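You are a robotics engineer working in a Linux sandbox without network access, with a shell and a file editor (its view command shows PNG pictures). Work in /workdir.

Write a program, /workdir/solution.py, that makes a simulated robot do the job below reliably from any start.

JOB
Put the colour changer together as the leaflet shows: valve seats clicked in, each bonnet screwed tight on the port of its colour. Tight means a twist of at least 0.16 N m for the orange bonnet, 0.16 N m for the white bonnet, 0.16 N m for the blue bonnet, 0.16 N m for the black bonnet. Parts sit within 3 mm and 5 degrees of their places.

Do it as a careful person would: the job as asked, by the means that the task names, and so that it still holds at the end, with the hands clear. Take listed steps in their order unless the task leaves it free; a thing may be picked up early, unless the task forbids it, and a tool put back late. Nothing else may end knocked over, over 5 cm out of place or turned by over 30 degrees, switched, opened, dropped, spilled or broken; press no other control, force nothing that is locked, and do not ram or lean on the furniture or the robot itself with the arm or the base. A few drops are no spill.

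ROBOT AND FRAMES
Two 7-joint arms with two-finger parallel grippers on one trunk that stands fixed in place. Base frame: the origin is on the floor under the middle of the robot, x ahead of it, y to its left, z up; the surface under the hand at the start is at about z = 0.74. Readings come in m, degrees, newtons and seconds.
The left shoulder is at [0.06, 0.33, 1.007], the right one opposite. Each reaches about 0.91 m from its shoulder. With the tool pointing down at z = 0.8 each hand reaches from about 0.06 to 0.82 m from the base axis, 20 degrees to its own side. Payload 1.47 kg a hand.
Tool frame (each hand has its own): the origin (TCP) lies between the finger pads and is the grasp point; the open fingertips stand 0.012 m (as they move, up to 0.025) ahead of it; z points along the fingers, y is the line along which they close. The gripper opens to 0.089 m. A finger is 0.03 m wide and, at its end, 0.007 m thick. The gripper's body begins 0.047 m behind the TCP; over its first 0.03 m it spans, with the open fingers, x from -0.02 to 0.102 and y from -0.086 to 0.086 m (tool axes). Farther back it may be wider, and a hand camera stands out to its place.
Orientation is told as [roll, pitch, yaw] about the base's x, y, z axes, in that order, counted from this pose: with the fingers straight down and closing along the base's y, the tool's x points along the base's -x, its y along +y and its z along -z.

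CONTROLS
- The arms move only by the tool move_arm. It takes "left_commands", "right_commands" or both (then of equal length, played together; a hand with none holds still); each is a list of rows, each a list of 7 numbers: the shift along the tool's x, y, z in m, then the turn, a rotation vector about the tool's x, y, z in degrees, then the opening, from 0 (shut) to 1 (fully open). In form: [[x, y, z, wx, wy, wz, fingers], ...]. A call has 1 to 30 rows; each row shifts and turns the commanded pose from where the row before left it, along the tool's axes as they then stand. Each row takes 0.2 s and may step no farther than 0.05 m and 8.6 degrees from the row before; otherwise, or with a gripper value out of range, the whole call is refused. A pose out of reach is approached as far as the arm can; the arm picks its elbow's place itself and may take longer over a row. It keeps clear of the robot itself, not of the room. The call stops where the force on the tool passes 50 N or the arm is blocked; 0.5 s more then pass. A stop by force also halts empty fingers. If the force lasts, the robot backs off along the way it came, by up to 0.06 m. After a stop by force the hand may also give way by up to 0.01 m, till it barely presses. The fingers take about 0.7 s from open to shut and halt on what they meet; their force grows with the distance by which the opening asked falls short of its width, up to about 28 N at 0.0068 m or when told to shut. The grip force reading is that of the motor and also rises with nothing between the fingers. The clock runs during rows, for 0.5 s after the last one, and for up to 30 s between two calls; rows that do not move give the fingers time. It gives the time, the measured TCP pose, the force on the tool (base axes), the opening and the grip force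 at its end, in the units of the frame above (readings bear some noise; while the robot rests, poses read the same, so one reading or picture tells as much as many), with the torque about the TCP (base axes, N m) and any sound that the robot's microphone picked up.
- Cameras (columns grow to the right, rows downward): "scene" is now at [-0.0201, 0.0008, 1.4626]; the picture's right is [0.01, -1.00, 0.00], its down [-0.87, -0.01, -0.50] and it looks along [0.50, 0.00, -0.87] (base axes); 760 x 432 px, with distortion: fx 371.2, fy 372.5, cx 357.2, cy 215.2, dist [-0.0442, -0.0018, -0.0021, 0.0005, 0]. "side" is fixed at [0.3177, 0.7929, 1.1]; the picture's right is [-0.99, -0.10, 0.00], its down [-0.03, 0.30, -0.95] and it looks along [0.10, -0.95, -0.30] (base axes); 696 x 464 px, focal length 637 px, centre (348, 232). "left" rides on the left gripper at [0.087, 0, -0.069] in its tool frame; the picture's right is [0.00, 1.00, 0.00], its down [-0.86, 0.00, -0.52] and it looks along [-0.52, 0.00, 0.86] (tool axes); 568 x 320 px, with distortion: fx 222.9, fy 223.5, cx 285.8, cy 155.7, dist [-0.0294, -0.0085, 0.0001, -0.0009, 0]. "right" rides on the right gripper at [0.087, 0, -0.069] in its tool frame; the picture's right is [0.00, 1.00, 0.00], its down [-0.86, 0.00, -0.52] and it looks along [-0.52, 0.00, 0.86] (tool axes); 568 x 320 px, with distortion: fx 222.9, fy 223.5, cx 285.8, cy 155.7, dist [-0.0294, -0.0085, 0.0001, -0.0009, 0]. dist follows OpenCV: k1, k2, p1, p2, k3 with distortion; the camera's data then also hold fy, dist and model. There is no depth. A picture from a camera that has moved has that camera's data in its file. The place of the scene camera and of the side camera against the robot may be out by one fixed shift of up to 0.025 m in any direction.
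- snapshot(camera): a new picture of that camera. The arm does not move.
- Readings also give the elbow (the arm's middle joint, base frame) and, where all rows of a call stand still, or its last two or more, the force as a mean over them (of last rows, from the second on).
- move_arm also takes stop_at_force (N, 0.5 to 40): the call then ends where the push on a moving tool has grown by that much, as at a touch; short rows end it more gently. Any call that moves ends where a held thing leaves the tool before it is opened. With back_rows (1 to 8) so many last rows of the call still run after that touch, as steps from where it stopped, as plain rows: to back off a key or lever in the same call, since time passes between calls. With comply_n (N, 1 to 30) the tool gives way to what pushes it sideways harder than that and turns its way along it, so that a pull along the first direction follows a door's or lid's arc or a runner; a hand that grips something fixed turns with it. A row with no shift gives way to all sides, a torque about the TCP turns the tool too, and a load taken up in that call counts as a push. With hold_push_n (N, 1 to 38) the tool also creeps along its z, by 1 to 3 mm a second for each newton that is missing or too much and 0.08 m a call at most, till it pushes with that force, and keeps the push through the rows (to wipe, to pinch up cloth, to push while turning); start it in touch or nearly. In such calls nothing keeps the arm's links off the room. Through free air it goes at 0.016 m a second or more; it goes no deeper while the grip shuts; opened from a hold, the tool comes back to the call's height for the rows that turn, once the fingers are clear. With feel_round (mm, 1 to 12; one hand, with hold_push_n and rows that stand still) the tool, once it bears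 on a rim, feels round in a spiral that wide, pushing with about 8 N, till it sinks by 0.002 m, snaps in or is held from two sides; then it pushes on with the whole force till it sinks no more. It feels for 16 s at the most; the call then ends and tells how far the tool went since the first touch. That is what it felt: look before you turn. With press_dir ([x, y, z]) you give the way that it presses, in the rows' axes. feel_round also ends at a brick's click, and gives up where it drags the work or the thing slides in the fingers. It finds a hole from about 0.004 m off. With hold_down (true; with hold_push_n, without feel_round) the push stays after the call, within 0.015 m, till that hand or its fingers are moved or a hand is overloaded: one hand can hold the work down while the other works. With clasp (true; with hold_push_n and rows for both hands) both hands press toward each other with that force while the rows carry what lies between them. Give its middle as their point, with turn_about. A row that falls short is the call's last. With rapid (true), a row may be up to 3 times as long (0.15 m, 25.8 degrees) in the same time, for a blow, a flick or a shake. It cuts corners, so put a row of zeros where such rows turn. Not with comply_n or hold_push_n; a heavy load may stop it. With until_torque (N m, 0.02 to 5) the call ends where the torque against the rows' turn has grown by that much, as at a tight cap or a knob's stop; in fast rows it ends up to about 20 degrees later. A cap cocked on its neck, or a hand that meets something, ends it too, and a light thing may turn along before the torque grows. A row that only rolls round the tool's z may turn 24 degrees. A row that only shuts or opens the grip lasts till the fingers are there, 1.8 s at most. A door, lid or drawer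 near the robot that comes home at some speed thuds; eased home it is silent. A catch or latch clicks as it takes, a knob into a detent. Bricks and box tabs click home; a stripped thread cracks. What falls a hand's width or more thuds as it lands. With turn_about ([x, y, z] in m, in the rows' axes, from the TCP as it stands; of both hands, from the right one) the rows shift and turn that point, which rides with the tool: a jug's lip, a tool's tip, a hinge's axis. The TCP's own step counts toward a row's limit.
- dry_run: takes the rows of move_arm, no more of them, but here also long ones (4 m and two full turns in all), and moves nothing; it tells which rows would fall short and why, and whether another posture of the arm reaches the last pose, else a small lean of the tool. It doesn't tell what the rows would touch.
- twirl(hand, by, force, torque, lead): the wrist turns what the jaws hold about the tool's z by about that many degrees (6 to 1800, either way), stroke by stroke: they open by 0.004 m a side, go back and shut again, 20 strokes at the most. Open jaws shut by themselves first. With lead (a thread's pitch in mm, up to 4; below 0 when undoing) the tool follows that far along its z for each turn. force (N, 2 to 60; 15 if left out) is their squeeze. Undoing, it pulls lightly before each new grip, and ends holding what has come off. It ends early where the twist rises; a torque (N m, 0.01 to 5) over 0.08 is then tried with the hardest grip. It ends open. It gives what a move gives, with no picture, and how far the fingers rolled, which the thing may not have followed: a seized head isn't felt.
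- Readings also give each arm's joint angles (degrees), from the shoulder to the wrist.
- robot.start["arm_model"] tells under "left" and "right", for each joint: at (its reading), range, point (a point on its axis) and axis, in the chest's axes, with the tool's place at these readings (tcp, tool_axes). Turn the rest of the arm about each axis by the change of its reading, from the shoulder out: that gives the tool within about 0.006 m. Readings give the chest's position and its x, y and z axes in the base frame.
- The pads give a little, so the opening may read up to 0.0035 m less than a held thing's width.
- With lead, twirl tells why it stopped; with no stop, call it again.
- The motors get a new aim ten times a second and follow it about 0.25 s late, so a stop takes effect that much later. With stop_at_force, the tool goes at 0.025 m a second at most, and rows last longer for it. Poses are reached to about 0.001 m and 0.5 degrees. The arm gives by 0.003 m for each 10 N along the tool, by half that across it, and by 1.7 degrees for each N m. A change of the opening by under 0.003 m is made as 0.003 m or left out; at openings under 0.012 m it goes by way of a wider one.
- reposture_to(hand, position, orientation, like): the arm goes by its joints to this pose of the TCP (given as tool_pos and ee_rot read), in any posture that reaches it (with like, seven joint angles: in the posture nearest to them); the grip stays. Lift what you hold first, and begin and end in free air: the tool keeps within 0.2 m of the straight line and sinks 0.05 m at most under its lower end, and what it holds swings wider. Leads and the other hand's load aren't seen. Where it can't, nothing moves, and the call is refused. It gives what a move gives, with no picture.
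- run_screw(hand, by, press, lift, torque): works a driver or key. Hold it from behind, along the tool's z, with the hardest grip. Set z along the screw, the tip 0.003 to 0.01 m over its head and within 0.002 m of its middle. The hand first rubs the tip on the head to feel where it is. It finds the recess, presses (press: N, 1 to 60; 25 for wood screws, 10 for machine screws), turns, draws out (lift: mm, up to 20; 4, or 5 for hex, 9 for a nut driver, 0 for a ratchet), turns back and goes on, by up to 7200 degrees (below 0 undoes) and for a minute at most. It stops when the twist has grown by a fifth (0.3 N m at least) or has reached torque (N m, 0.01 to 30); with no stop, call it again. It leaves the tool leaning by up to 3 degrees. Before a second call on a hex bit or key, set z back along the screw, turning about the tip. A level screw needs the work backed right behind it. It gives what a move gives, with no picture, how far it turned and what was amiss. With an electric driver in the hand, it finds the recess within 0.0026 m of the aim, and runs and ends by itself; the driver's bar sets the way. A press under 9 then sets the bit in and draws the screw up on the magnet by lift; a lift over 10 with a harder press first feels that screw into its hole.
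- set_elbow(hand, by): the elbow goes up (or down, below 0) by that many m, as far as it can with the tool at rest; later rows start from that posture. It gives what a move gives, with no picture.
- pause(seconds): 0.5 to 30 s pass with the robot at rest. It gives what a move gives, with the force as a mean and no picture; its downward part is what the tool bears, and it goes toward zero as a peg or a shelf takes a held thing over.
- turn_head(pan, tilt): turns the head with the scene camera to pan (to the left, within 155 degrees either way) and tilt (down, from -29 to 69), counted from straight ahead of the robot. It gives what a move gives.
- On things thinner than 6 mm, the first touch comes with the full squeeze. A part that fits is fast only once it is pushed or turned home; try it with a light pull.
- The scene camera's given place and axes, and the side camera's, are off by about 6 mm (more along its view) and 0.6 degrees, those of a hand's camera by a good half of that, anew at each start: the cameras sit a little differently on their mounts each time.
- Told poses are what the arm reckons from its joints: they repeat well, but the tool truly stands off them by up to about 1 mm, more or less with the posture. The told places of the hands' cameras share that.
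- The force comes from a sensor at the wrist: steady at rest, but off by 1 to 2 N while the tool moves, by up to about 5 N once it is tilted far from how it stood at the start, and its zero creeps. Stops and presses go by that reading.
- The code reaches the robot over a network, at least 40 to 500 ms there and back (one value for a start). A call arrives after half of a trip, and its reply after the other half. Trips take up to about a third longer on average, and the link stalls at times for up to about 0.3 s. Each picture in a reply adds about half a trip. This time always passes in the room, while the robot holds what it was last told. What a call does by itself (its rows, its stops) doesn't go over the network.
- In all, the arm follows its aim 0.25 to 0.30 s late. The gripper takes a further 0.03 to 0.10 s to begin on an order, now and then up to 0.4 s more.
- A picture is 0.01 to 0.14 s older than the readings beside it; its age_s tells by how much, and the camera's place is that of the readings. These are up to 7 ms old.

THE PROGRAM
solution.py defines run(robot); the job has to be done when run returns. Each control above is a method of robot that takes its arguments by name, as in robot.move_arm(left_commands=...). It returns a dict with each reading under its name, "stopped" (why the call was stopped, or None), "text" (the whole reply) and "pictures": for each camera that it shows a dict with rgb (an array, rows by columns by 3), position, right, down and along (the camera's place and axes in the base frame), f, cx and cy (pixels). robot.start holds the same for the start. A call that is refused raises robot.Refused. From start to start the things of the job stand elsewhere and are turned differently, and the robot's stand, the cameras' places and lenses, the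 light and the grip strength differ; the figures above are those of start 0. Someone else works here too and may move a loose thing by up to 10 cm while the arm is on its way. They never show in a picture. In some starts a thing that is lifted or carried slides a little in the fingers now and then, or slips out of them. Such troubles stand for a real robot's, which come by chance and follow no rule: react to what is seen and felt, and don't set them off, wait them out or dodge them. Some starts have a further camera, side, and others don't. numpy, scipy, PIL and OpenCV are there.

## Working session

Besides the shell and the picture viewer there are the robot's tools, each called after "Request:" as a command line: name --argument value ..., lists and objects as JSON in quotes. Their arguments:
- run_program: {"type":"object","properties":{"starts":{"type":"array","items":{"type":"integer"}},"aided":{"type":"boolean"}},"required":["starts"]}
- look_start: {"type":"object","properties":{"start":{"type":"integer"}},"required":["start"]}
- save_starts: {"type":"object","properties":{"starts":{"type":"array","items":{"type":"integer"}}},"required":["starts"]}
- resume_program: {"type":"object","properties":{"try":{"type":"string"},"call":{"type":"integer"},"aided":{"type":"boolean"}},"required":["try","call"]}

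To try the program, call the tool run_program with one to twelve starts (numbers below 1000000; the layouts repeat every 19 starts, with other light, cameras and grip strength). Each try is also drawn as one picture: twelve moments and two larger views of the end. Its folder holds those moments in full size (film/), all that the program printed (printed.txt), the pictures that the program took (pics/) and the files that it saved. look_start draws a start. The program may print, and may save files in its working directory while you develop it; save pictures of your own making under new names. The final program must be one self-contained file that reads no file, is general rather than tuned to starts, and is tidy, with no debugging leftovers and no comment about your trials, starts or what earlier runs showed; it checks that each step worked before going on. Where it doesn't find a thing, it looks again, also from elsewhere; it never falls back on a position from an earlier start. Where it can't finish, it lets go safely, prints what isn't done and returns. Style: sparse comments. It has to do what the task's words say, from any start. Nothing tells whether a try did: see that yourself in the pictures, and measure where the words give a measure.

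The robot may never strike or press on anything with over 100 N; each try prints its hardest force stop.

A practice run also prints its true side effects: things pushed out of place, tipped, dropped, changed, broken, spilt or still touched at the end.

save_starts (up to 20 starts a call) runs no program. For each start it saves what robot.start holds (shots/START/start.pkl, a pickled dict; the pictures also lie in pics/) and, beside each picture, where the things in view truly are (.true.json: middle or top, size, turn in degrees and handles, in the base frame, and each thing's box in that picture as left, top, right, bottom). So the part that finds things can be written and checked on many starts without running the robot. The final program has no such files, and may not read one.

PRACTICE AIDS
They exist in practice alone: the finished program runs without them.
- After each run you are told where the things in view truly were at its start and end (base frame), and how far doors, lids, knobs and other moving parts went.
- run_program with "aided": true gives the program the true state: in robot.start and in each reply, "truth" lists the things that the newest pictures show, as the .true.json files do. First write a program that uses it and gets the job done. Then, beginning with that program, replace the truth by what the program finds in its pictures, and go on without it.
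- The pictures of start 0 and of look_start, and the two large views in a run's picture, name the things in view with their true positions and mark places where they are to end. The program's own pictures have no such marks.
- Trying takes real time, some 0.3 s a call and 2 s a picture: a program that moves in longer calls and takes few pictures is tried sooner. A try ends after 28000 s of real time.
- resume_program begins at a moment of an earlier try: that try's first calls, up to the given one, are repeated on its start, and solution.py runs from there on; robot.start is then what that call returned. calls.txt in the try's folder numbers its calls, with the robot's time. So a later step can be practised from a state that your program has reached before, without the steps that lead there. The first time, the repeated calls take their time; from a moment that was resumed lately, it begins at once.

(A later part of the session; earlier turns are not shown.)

Request:
run_program --starts '[20,22,23,26,28,29,30,31,32,33]' --aided true

```text
start 20: the program ran to its end; ended at 1438 s after 794 calls; force stops 0; side effects: none; picture: runs/022_start20/film.png
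truly, at the start (base frame, m): piston needle middle [0.488, 0.061, 0.772], turned 94.0 degrees; valve spring middle [0.44, 0.057, 0.76], turned 94.0 degrees; piston needle middle [0.492, 0.011, 0.772], turned 94.0 degrees; valve spring middle [0.444, 0.007, 0.76], turned 94.0 degrees; piston needle middle [0.495, -0.039, 0.772], turned 94.0 degrees; valve spring middle [0.447, -0.043, 0.76], turned 94.0 degrees; paint strainer middle [0.541, 0.141, 0.766], turned -59.0 degrees; valve seat middle [0.521, 0.206, 0.752], turned -159.0 degrees; valve seat middle [0.411, 0.216, 0.752], turned 73.0 degrees; valve seat middle [0.457, -0.115, 0.752], turned 84.0 degrees; orange bonnet middle [0.381, 0.066, 0.757], turned -93.0 degrees; white bonnet middle [0.465, 0.127, 0.757], turned -15.0 degrees; blue bonnet middle [0.549, -0.011, 0.758], turned 70.0 degrees; black bonnet middle [0.437, 0.305, 0.757], turned -20.0 degrees; needle stand middle [0.468, 0.009, 0.757], turned -86.0 degrees
truly, at the end (base frame, m): piston needle middle [0.638, 0.204, 0.81], turned 109.0 degrees; valve spring middle [0.638, 0.204, 0.832], turned 125.0 degrees; piston needle middle [0.638, 0.141, 0.81], turned 109.0 degrees; valve spring middle [0.639, 0.141, 0.832], turned 109.0 degrees; piston needle middle [0.638, 0.079, 0.81], turned 109.0 degrees; valve spring middle [0.638, 0.079, 0.832], turned 109.0 degrees; paint strainer middle [0.638, 0.017, 0.814], turned -59.0 degrees; valve seat middle [0.638, 0.203, 0.8], turned -160.0 degrees; valve seat middle [0.638, 0.141, 0.8], turned 80.0 degrees; valve seat middle [0.638, 0.079, 0.8], turned 112.0 degrees; orange bonnet middle [0.638, 0.203, 0.818], turned -76.0 degrees; white bonnet middle [0.638, 0.141, 0.818], turned -51.0 degrees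; blue bonnet middle [0.638, 0.079, 0.818], turned 101.0 degrees; black bonnet middle [0.638, 0.017, 0.818], turned -82.0 degrees
The colour changer is put together.

start 22: the program ran to its end; ended at 1334 s after 796 calls; force stops 0; side effects: none; picture: runs/022_start22/film.png
truly, at the start (base frame, m): piston needle middle [0.491, -0.153, 0.772], turned 92.0 degrees; valve spring middle [0.443, -0.155, 0.76], turned 92.0 degrees; piston needle middle [0.493, -0.203, 0.772], turned 92.0 degrees; valve spring middle [0.445, -0.205, 0.76], turned 92.0 degrees; piston needle middle [0.495, -0.253, 0.772], turned 92.0 degrees; valve spring middle [0.447, -0.255, 0.76], turned 92.0 degrees; paint strainer middle [0.523, 0.093, 0.766], turned -155.0 degrees; valve seat middle [0.491, 0.136, 0.752], turned -60.0 degrees; valve seat middle [0.488, -0.082, 0.752], turned 132.0 degrees; valve seat middle [0.547, -0.01, 0.752], turned 133.0 degrees; orange bonnet middle [0.665, 0.203, 0.757], turned 104.0 degrees; white bonnet middle [0.467, 0.034, 0.757], turned 152.0 degrees; blue bonnet middle [0.591, -0.229, 0.757], turned -66.0 degrees; black bonnet middle [0.374, 0.084, 0.757], turned 117.0 degrees; needle stand middle [0.469, -0.204, 0.757], turned -88.0 degrees
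truly, at the end (base frame, m): piston needle middle [0.639, 0.053, 0.81], turned 120.0 degrees; valve spring middle [0.64, 0.053, 0.832], turned 107.0 degrees; piston needle middle [0.638, -0.009, 0.81], turned 107.0 degrees; valve spring middle [0.639, -0.009, 0.832], turned 107.0 degrees; piston needle middle [0.639, -0.071, 0.81], turned 107.0 degrees; valve spring middle [0.64, -0.071, 0.832], turned 106.0 degrees; paint strainer middle [0.638, -0.133, 0.814], turned 176.0 degrees; valve seat middle [0.638, -0.071, 0.8], turned -71.0 degrees; valve seat middle [0.638, -0.009, 0.8], turned 149.0 degrees; valve seat middle [0.638, 0.053, 0.8], turned 148.0 degrees; orange bonnet middle [0.638, 0.053, 0.818], turned 71.0 degrees; white bonnet middle [0.638, -0.009, 0.818], turned -110.0 degrees; blue bonnet middle [0.638, -0.071, 0.818], turned 100.0 degrees; black bonnet middle [0.638, -0.133, 0.818], turned 97.0 degrees; primed cover middle [0.683, 0.51, 0.755], turned -88.0 degrees
The colour changer is put together.

start 23: the program ran to its end; ended at 1438 s after 961 calls; force stops 0; side effects: none; picture: runs/022_start23/film.png
truly, at the start (base frame, m): piston needle middle [0.515, -0.067, 0.772], turned 86.0 degrees; valve spring middle [0.467, -0.063, 0.76], turned 86.0 degrees; piston needle middle [0.512, -0.117, 0.772], turned 86.0 degrees; valve spring middle [0.464, -0.113, 0.76], turned 86.0 degrees; piston needle middle [0.508, -0.167, 0.772], turned 86.0 degrees; valve spring middle [0.46, -0.163, 0.76], turned 86.0 degrees; paint strainer middle [0.453, 0.359, 0.766], turned 48.0 degrees; valve seat middle [0.578, 0.392, 0.752], turned -102.0 degrees; valve seat middle [0.486, 0.026, 0.752], turned -96.0 degrees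; valve seat middle [0.399, -0.108, 0.752], turned -92.0 degrees; orange bonnet middle [0.648, 0.347, 0.757], turned 65.0 degrees; white bonnet middle [0.465, 0.209, 0.757], turned -123.0 degrees; blue bonnet middle [0.427, 0.02, 0.757], turned 111.0 degrees; black bonnet middle [0.529, 0.094, 0.757], turned 23.0 degrees; needle stand middle [0.488, -0.115, 0.757], turned -94.0 degrees
truly, at the end (base frame, m): piston needle middle [0.515, -0.067, 0.772], turned 86.0 degrees; valve spring middle [0.467, -0.063, 0.76], turned 86.0 degrees; piston needle middle [0.512, -0.117, 0.772], turned 86.0 degrees; valve spring middle [0.464, -0.113, 0.76], turned 86.0 degrees; piston needle middle [0.508, -0.167, 0.772], turned 86.0 degrees; valve spring middle [0.46, -0.163, 0.76], turned 86.0 degrees; paint strainer middle [0.453, 0.359, 0.766], turned 48.0 degrees; valve seat middle [0.578, 0.392, 0.752], turned -102.0 degrees; valve seat middle [0.553, 0.263, 0.752], turned 83.0 degrees; valve seat middle [0.399, -0.108, 0.752], turned -92.0 degrees; orange bonnet middle [0.648, 0.347, 0.757], turned 65.0 degrees; white bonnet middle [0.465, 0.209, 0.757], turned -123.0 degrees; blue bonnet middle [0.427, 0.02, 0.757], turned 111.0 degrees; black bonnet middle [0.529, 0.094, 0.757], turned 23.0 degrees; primed cover middle [0.683, 0.5, 0.755], turned -93.0 degrees
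Setback with the valve seat for the orange port: the valve seat is felt 4 mm off its height
Setback with the valve seat for the orange port: the valve seat is felt 4 mm off its height
Setback with the valve seat for the orange port: the valve seat is felt 4 mm off its height
Setback with the valve seat for the orange port: the valve seat is felt 5 mm off its height
Setback with the valve seat for the orange port: the valve seat is felt 4 mm off its height
Setback with the valve seat for the orange port: the valve seat is felt 4 mm off its height
Setback with the valve seat for the orange port: the valve seat is felt 4 mm off its height
Setback with the valve seat for the orange port: the valve seat is felt 4 mm off its height
Setback with the valve seat for the orange port: the valve seat is felt 4 mm off its height
Setback with the valve seat for the orange port: the valve seat is felt 4 mm off its height
Setback with the valve seat for the orange port: the valve seat is felt 4 mm off its height
Setback with the valve seat for the orange port: the valve seat is felt 4 mm off its height
Setback with the valve seat for the orange port: the valve seat is felt 4 mm off its height
Setback with the valve seat for the orange port: the valve seat is felt 4 mm off its height
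Stopped: the valve seat could not be fitted. Not done: valve seat (orange port), valve seat (white port), valve seat (blue port), piston needle (orange port), piston needle (white port), piston needle (blue port), valve spring (orange port), valve spring (white port), valve spring (blue port), paint strainer (black port), orange bonnet (orange port), white bonnet (white port), blue bonnet (blue port), black bonnet (black port)

start 26: the program ran to its end; ended at 1423 s after 873 calls; force stops 0; side effects: none; picture: runs/022_start26/film.png
truly, at the start (base frame, m): piston needle middle [0.529, 0.008, 0.772], turned 95.0 degrees; valve spring middle [0.481, 0.004, 0.76], turned 95.0 degrees; piston needle middle [0.534, -0.042, 0.772], turned 95.0 degrees; valve spring middle [0.486, -0.046, 0.76], turned 95.0 degrees; piston needle middle [0.538, -0.092, 0.772], turned 95.0 degrees; valve spring middle [0.49, -0.096, 0.76], turned 95.0 degrees; paint strainer middle [0.497, 0.067, 0.766], turned 151.0 degrees; valve seat middle [0.382, 0.08, 0.752], turned -8.0 degrees; valve seat middle [0.567, 0.15, 0.752], turned -40.0 degrees; valve seat middle [0.426, -0.042, 0.752], turned -3.0 degrees; orange bonnet middle [0.458, 0.369, 0.757], turned -1.0 degrees; white bonnet middle [0.604, 0.296, 0.757], turned 25.0 degrees; blue bonnet middle [0.497, 0.256, 0.757], turned -132.0 degrees; black bonnet middle [0.457, 0.156, 0.757], turned -133.0 degrees; needle stand middle [0.51, -0.044, 0.757], turned -85.0 degrees; red sample middle [0.687, -0.3, 0.755], turned -87.0 degrees
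truly, at the end (base frame, m): piston needle middle [0.637, 0.153, 0.81], turned 103.0 degrees; valve spring middle [0.654, 0.117, 0.798], turned -58.0 degrees; piston needle middle [0.639, 0.091, 0.81], turned 111.0 degrees; valve spring middle [0.639, 0.09, 0.832], turned 111.0 degrees; piston needle middle [0.638, 0.029, 0.81], turned 110.0 degrees; valve spring middle [0.638, 0.029, 0.832], turned 112.0 degrees; paint strainer middle [0.638, -0.033, 0.814], turned 151.0 degrees; valve seat middle [0.638, 0.091, 0.8], turned 3.0 degrees; valve seat middle [0.638, 0.153, 0.8], turned -41.0 degrees; valve seat middle [0.638, 0.029, 0.8], turned -11.0 degrees; orange bonnet middle [0.638, 0.153, 0.818], turned -66.0 degrees; white bonnet middle [0.638, 0.091, 0.818], turned 53.0 degrees; blue bonnet middle [0.638, 0.029, 0.818], turned -148.0 degrees; black bonnet middle [0.638, -0.033, 0.818], turned -125.0 degrees
Setback with the valve seat for the white port: the fingers shut to 0 mm instead of on the valve seat
Setback with the valve spring for the blue port: the valve spring slipped out of the left hand
Setback with the orange bonnet for the orange port: the left hand did not get there: out of reach
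The colour changer is put together.

start 28: the program ran to its end; ended at 3647 s after 1931 calls; force stops 0; side effects: none; picture: runs/022_start28/film.png
truly, at the start (base frame, m): piston needle middle [0.397, -0.057, 0.772], turned 99.0 degrees; valve spring middle [0.35, -0.064, 0.76], turned 99.0 degrees; piston needle middle [0.405, -0.106, 0.772], turned 99.0 degrees; valve spring middle [0.357, -0.113, 0.76], turned 99.0 degrees; piston needle middle [0.413, -0.155, 0.772], turned 99.0 degrees; valve spring middle [0.365, -0.163, 0.76], turned 99.0 degrees; paint strainer middle [0.291, 0.081, 0.766], turned -44.0 degrees; valve seat middle [0.481, 0.203, 0.752], turned 134.0 degrees; valve seat middle [0.381, 0.018, 0.752], turned 84.0 degrees; valve seat middle [0.379, 0.201, 0.752], turned 17.0 degrees; orange bonnet middle [0.497, 0.268, 0.757], turned -98.0 degrees; white bonnet middle [0.414, 0.086, 0.757], turned 87.0 degrees; blue bonnet middle [0.354, 0.085, 0.757], turned -69.0 degrees; black bonnet middle [0.312, 0.317, 0.757], turned 0.0 degrees; needle stand middle [0.381, -0.11, 0.757], turned -81.0 degrees; leaflet middle [0.711, 0.121, 0.873], turned -87.0 degrees
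truly, at the end (base frame, m): piston needle middle [0.538, 0.03, 0.81], turned 100.0 degrees; valve spring middle [0.539, 0.155, 0.832], turned 100.0 degrees; piston needle middle [0.538, 0.154, 0.81], turned 131.0 degrees; valve spring middle [0.539, 0.092, 0.832], turned 99.0 degrees; piston needle middle [0.539, 0.091, 0.81], turned 130.0 degrees; valve spring middle [0.539, 0.031, 0.832], turned 114.0 degrees; paint strainer middle [0.538, -0.032, 0.814], turned -74.0 degrees; valve seat middle [0.538, 0.153, 0.8], turned 134.0 degrees; valve seat middle [0.538, 0.091, 0.8], turned 102.0 degrees; valve seat middle [0.538, 0.029, 0.8], turned 2.0 degrees; orange bonnet middle [0.538, 0.153, 0.818], turned -113.0 degrees; white bonnet middle [0.538, 0.091, 0.818], turned 97.0 degrees; blue bonnet middle [0.538, 0.029, 0.818], turned -35.0 degrees; black bonnet middle [0.312, 0.317, 0.757], turned 0.0 degrees; primed cover middle [0.583, 0.5, 0.755], turned -93.0 degrees; sample box right side middle [0.573, -0.553, 0.741], turned to 0.0 degrees (shut 90.0, open 0.0)
truly, parts that move: sample box right side turns from 90 (shut) to 0 (open) degrees: 0 at the start, 0 to 0 on the way, 0 at the end
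Setback with the piston needle for the blue port: the fingers shut to 0 mm instead of on the piston needle
Setback with the blue bonnet for the blue port: the blue bonnet does not screw down tight
Setback with the blue bonnet for the blue port: the blue bonnet does not screw down tight
Setback with the blue bonnet for the blue port: the blue bonnet does not screw down tight
Setback with the black bonnet for the black port: the right hand did not get there: out of reach
Setback with the black bonnet for the black port: the right hand did not get there: out of reach
Setback with the black bonnet for the black port: the right arm can't get there
Setback with the black bonnet for the black port: the right arm can't get there
Setback with the black bonnet for the black port: the right hand did not get there: out of reach
Setback with the black bonnet for the black port: the right arm can't get there
Setback with the black bonnet for the black port: the right hand did not get there: out of reach
Setback with the black bonnet for the black port: the right hand did not get there: out of reach
Setback with the black bonnet for the black port: the right hand did not get there: out of reach
Setback with the black bonnet for the black port: the right arm can't get there
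Setback with the black bonnet for the black port: the right arm can't get there
Setback with the black bonnet for the black port: the right hand did not get there: out of reach
Setback with the black bonnet for the black port: the right hand did not get there: out of reach
Setback with the black bonnet for the black port: the right hand did not get there: out of reach
Stopped: the black bonnet could not be fitted. Not done: black bonnet (black port)

start 29: the program ran to its end; ended at 1201 s after 744 calls; force stops 0; side effects: none; picture: runs/022_start29/film.png
truly, at the start (base frame, m): piston needle middle [0.495, 0.02, 0.772], turned 92.0 degrees; valve spring middle [0.447, 0.018, 0.76], turned 92.0 degrees; piston needle middle [0.498, -0.03, 0.772], turned 92.0 degrees; valve spring middle [0.45, -0.032, 0.76], turned 92.0 degrees; piston needle middle [0.5, -0.08, 0.772], turned 92.0 degrees; valve spring middle [0.452, -0.082, 0.76], turned 92.0 degrees; paint strainer middle [0.522, 0.348, 0.766], turned 165.0 degrees; valve seat middle [0.468, 0.097, 0.752], turned 37.0 degrees; valve seat middle [0.562, 0.215, 0.752], turned 87.0 degrees; valve seat middle [0.393, 0.144, 0.752], turned 88.0 degrees; orange bonnet middle [0.537, 0.121, 0.757], turned -86.0 degrees; white bonnet middle [0.585, 0.34, 0.757], turned 131.0 degrees; blue bonnet middle [0.438, 0.279, 0.757], turned 81.0 degrees; black bonnet middle [0.465, 0.171, 0.757], turned -123.0 degrees; needle stand middle [0.474, -0.031, 0.757], turned -88.0 degrees; primed cover middle [0.683, 0.55, 0.755], turned -93.0 degrees
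truly, at the end (base frame, m): piston needle middle [0.639, 0.203, 0.81], turned 123.0 degrees; valve spring middle [0.64, 0.203, 0.832], turned 122.0 degrees; piston needle middle [0.639, 0.141, 0.81], turned 108.0 degrees; valve spring middle [0.639, 0.141, 0.832], turned 122.0 degrees; piston needle middle [0.639, 0.079, 0.81], turned 107.0 degrees; valve spring middle [0.639, 0.08, 0.832], turned 121.0 degrees; paint strainer middle [0.638, 0.017, 0.814], turned 135.0 degrees; valve seat middle [0.638, 0.141, 0.8], turned 51.0 degrees; valve seat middle [0.638, 0.203, 0.8], turned 87.0 degrees; valve seat middle [0.638, 0.079, 0.8], turned 84.0 degrees; orange bonnet middle [0.638, 0.203, 0.818], turned -81.0 degrees; white bonnet middle [0.638, 0.141, 0.818], turned 81.0 degrees; blue bonnet middle [0.638, 0.079, 0.818], turned 84.0 degrees; black bonnet middle [0.638, 0.017, 0.818], turned -125.0 degrees; primed cover middle [0.683, 0.55, 0.755], turned -93.0 degrees
The colour changer is put together.

start 30: the program ran to its end; ended at 1423 s after 810 calls; force stops 0; side effects: none; picture: runs/022_start30/film.png
truly, at the start (base frame, m): piston needle middle [0.325, -0.069, 0.772], turned 91.0 degrees; valve spring middle [0.277, -0.07, 0.76], turned 91.0 degrees; piston needle middle [0.326, -0.119, 0.772], turned 91.0 degrees; valve spring middle [0.278, -0.12, 0.76], turned 91.0 degrees; piston needle middle [0.327, -0.169, 0.772], turned 91.0 degrees; valve spring middle [0.279, -0.17, 0.76], turned 91.0 degrees; paint strainer middle [0.338, 0.055, 0.766], turned -139.0 degrees; valve seat middle [0.378, -0.01, 0.752], turned -69.0 degrees; valve seat middle [0.357, 0.215, 0.752], turned -120.0 degrees; valve seat middle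 [0.361, 0.311, 0.752], turned 63.0 degrees; orange bonnet middle [0.526, -0.202, 0.757], turned -118.0 degrees; white bonnet middle [0.264, 0.083, 0.757], turned -92.0 degrees; blue bonnet middle [0.447, 0.277, 0.757], turned -105.0 degrees; black bonnet middle [0.392, -0.082, 0.757], turned 177.0 degrees; primed cover middle [0.533, 0.45, 0.755], turned -93.0 degrees; primed cover middle [0.608, 0.45, 0.755], turned -86.0 degrees
truly, at the end (base frame, m): piston needle middle [0.488, 0.104, 0.81], turned 91.0 degrees; valve spring middle [0.488, 0.105, 0.832], turned 91.0 degrees; piston needle middle [0.488, 0.042, 0.81], turned 91.0 degrees; valve spring middle [0.488, 0.042, 0.832], turned 91.0 degrees; piston needle middle [0.488, -0.021, 0.81], turned 91.0 degrees; valve spring middle [0.488, -0.02, 0.832], turned 91.0 degrees; paint strainer middle [0.488, -0.082, 0.814], turned -169.0 degrees; valve seat middle [0.488, 0.103, 0.8], turned -70.0 degrees; valve seat middle [0.488, 0.041, 0.8], turned -134.0 degrees; valve seat middle [0.488, -0.021, 0.8], turned 31.0 degrees; orange bonnet middle [0.488, 0.103, 0.818], turned 111.0 degrees; white bonnet middle [0.488, 0.041, 0.818], turned -66.0 degrees; blue bonnet middle [0.488, -0.021, 0.818], turned -140.0 degrees; black bonnet middle [0.488, -0.083, 0.818], turned 77.0 degrees; primed cover middle [0.533, 0.56, 0.755], turned -88.0 degrees; sample box right front ear middle [0.523, -0.506, 0.741], turned to -0.0 degrees (shut 90.0, open 0.0)
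truly, parts that move: sample box right front ear turns from 90 (shut) to 0 (open) degrees: -0 at the start, -0 to -0 on the way, -0 at the end
The colour changer is put together.

start 31: the program ran to its end; ended at 1639 s after 841 calls; force stops 1, the hardest at 108 N; side effects: none; picture: runs/022_start31/film.png
truly, at the start (base frame, m): piston needle middle [0.447, -0.09, 0.772], turned 90.0 degrees; valve spring middle [0.399, -0.09, 0.76], turned 90.0 degrees; piston needle middle [0.447, -0.14, 0.772], turned 90.0 degrees; valve spring middle [0.399, -0.14, 0.76], turned 90.0 degrees; piston needle middle [0.447, -0.19, 0.772], turned 90.0 degrees; valve spring middle [0.399, -0.19, 0.76], turned 90.0 degrees; paint strainer middle [0.355, -0.158, 0.766], turned 86.0 degrees; valve seat middle [0.404, -0.021, 0.752], turned 171.0 degrees; valve seat middle [0.545, 0.286, 0.752], turned 172.0 degrees; valve seat middle [0.343, -0.108, 0.752], turned 84.0 degrees; orange bonnet middle [0.624, 0.217, 0.757], turned -15.0 degrees; white bonnet middle [0.503, 0.169, 0.757], turned 22.0 degrees; blue bonnet middle [0.451, 0.315, 0.757], turned 67.0 degrees; black bonnet middle [0.542, -0.172, 0.757], turned 127.0 degrees; needle stand middle [0.423, -0.14, 0.757], turned -90.0 degrees; leaflet middle [0.795, 0.048, 0.873], turned -87.0 degrees
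truly, at the end (base frame, m): piston needle middle [0.588, 0.103, 0.81], turned 120.0 degrees; valve spring middle [0.589, 0.103, 0.832], turned 120.0 degrees; piston needle middle [0.588, 0.041, 0.81], turned 110.0 degrees; valve spring middle [0.587, 0.042, 0.832], turned 120.0 degrees; piston needle middle [0.589, -0.021, 0.81], turned 104.0 degrees; valve spring middle [0.589, -0.021, 0.832], turned 119.0 degrees; paint strainer middle [0.588, -0.082, 0.814], turned 100.0 degrees; valve seat middle [0.588, 0.041, 0.8], turned -165.0 degrees; valve seat middle [0.588, 0.103, 0.8], turned 159.0 degrees; valve seat middle [0.588, -0.021, 0.8], turned 115.0 degrees; orange bonnet middle [0.588, 0.103, 0.818], turned -22.0 degrees; white bonnet middle [0.588, 0.041, 0.818], turned 68.0 degrees; blue bonnet middle [0.588, -0.021, 0.818], turned 56.0 degrees; black bonnet middle [0.588, -0.083, 0.818], turned 147.0 degrees; primed cover middle [0.633, 0.56, 0.755], turned -88.0 degrees; sample box right front ear middle [0.623, -0.506, 0.741], turned to -0.0 degrees (shut 90.0, open 0.0)
truly, parts that move: sample box right front ear turns from 90 (shut) to 0 (open) degrees: -0 at the start, -0 to -0 on the way, -0 at the end
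Setback with the valve seat for the white port: the fingers shut to 0 mm instead of on the valve seat
The colour changer is put together.

start 32: the program ran to its end; ended at 1281 s after 737 calls; force stops 0; side effects: none; picture: runs/022_start32/film.png
truly, at the start (base frame, m): piston needle middle [0.397, -0.18, 0.772], turned 86.0 degrees; valve spring middle [0.349, -0.176, 0.76], turned 86.0 degrees; piston needle middle [0.394, -0.23, 0.772], turned 86.0 degrees; valve spring middle [0.346, -0.226, 0.76], turned 86.0 degrees; piston needle middle [0.39, -0.28, 0.772], turned 86.0 degrees; valve spring middle [0.342, -0.276, 0.76], turned 86.0 degrees; paint strainer middle [0.455, -0.139, 0.766], turned 76.0 degrees; valve seat middle [0.439, -0.043, 0.752], turned -131.0 degrees; valve seat middle [0.324, -0.093, 0.752], turned -77.0 degrees; valve seat middle [0.283, -0.14, 0.752], turned -69.0 degrees; orange bonnet middle [0.334, -0.015, 0.757], turned -33.0 degrees; white bonnet middle [0.322, 0.084, 0.757], turned 93.0 degrees; blue bonnet middle [0.586, -0.305, 0.757], turned 174.0 degrees; black bonnet middle [0.507, 0.16, 0.757], turned 123.0 degrees; needle stand middle [0.37, -0.228, 0.757], turned -94.0 degrees; leaflet middle [0.77, -0.081, 0.873], turned -101.0 degrees
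truly, at the end (base frame, m): piston needle middle [0.538, 0.003, 0.81], turned 101.0 degrees; valve spring middle [0.538, 0.004, 0.832], turned 85.0 degrees; piston needle middle [0.538, -0.058, 0.81], turned 101.0 degrees; valve spring middle [0.538, -0.058, 0.832], turned 100.0 degrees; piston needle middle [0.537, -0.121, 0.81], turned 102.0 degrees; valve spring middle [0.537, -0.121, 0.832], turned 102.0 degrees; paint strainer middle [0.538, -0.182, 0.814], turned 60.0 degrees; valve seat middle [0.538, 0.003, 0.8], turned -133.0 degrees; valve seat middle [0.538, -0.059, 0.8], turned -94.0 degrees; valve seat middle [0.538, -0.121, 0.8], turned -87.0 degrees; orange bonnet middle [0.538, 0.003, 0.818], turned -48.0 degrees; white bonnet middle [0.538, -0.059, 0.818], turned 71.0 degrees; blue bonnet middle [0.538, -0.121, 0.818], turned 114.0 degrees; black bonnet middle [0.538, -0.183, 0.818], turned 129.0 degrees; primed cover middle [0.583, 0.46, 0.755], turned -88.0 degrees; red sample middle [0.587, -0.45, 0.755], turned -87.0 degrees
The colour changer is put together.

start 33: the program ran to its end; ended at 1524 s after 966 calls; force stops 0; side effects: none; picture: runs/022_start33/film.png
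truly, at the start (base frame, m): piston needle middle [0.371, -0.063, 0.772], turned 77.0 degrees; valve spring middle [0.324, -0.053, 0.76], turned 77.0 degrees; piston needle middle [0.36, -0.112, 0.772], turned 77.0 degrees; valve spring middle [0.313, -0.102, 0.76], turned 77.0 degrees; piston needle middle [0.349, -0.161, 0.772], turned 77.0 degrees; valve spring middle [0.302, -0.151, 0.76], turned 77.0 degrees; paint strainer middle [0.352, 0.119, 0.766], turned -115.0 degrees; valve seat middle [0.393, -0.226, 0.752], turned 76.0 degrees; valve seat middle [0.263, 0.16, 0.752], turned -126.0 degrees; valve seat middle [0.282, 0.273, 0.752], turned 30.0 degrees; orange bonnet middle [0.229, -0.156, 0.757], turned 1.0 degrees; white bonnet middle [0.303, 0.04, 0.757], turned -35.0 degrees; blue bonnet middle [0.407, 0.047, 0.757], turned -11.0 degrees; black bonnet middle [0.353, 0.18, 0.757], turned 171.0 degrees; needle stand middle [0.336, -0.107, 0.757], turned -103.0 degrees; red sample middle [0.537, -0.35, 0.755], turned -87.0 degrees
truly, at the end (base frame, m): piston needle middle [0.488, 0.103, 0.81], turned 77.0 degrees; valve spring middle [0.488, 0.102, 0.832], turned 77.0 degrees; piston needle middle [0.488, 0.042, 0.81], turned 77.0 degrees; valve spring middle [0.488, 0.043, 0.832], turned 89.0 degrees; piston needle middle [0.489, -0.02, 0.81], turned 77.0 degrees; valve spring middle [0.49, -0.02, 0.832], turned 77.0 degrees; paint strainer middle [0.488, -0.082, 0.814], turned -146.0 degrees; valve seat middle [0.488, 0.041, 0.8], turned 104.0 degrees; valve seat middle [0.488, 0.103, 0.8], turned -144.0 degrees; valve seat middle [0.488, -0.021, 0.8], turned -5.0 degrees; orange bonnet middle [0.488, 0.103, 0.818], turned 164.0 degrees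; white bonnet middle [0.488, 0.041, 0.818], turned 16.0 degrees; blue bonnet middle [0.488, -0.021, 0.818], turned -105.0 degrees; black bonnet middle [0.488, -0.083, 0.818], turned 126.0 degrees; primed cover middle [0.533, 0.56, 0.755], turned -88.0 degrees; primed cover middle [0.533, 0.45, 0.755], turned -93.0 degrees
truly, parts that move: sample box right front ear turns from 90 (shut) to 0 (open) degrees: -0 at the start, -0 to -0 on the way, -0 at the end
Setback with the white bonnet for the white port: the white bonnet slipped out of the right hand
Setback with the white bonnet for the white port: the white bonnet slipped out of the right hand
Setback with the black bonnet for the black port: the right arm can't get there
The colour changer is put together.
```

```bash
cd /workdir; wc -l src/*.py; cat mk.sh build.sh lg.sh ed.py
```

```text
   134 src/10_base.py
   382 src/20_vision.py
   136 src/30_scene.py
   227 src/40_arm.py
   291 src/50_world.py
   305 src/60_plan.py
   163 src/70_job.py
   421 src/80_steps.py
  2059 total
#!/bin/bash
cd /workdir; ./build.sh; (cat full.py; sed "s/^#OPT/$1/" logw.py) > solution.py; python3 -m pyflakes full.py 2>/dev/null; python3 -c "import solution"
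#!/bin/bash
cd /workdir; cat src/*.py > ${1:-full.py}
#!/bin/bash
# lg.sh run [from] [to] : compact log
cut -c1-${W:-220} runs/$1/log.txt | grep -vE '^[0-9]* (PIC|ELBOW|fell_in False)' | awk -v a=${2:-0} -v b=${3:-99999} '$1>=a && $1<=b'
B,V,SC,A,W,P,J,S=['/workdir/src/'+x for x in ('10_base.py','20_vision.py','30_scene.py','40_arm.py','50_world.py','60_plan.py','70_job.py','80_steps.py')]
def sub(p,a,b,n=1):
    s=open(p).read(); assert a in s,(p,a); open(p,'w').write(s.replace(a,b) if n==0 else s.replace(a,b,n))
def between(p,a,b,new):
    s=open(p).read(); i=s.index(a); j=s.index(b,i) if b else len(s); open(p,'w').write(s[:i]+new+s[j:])
```

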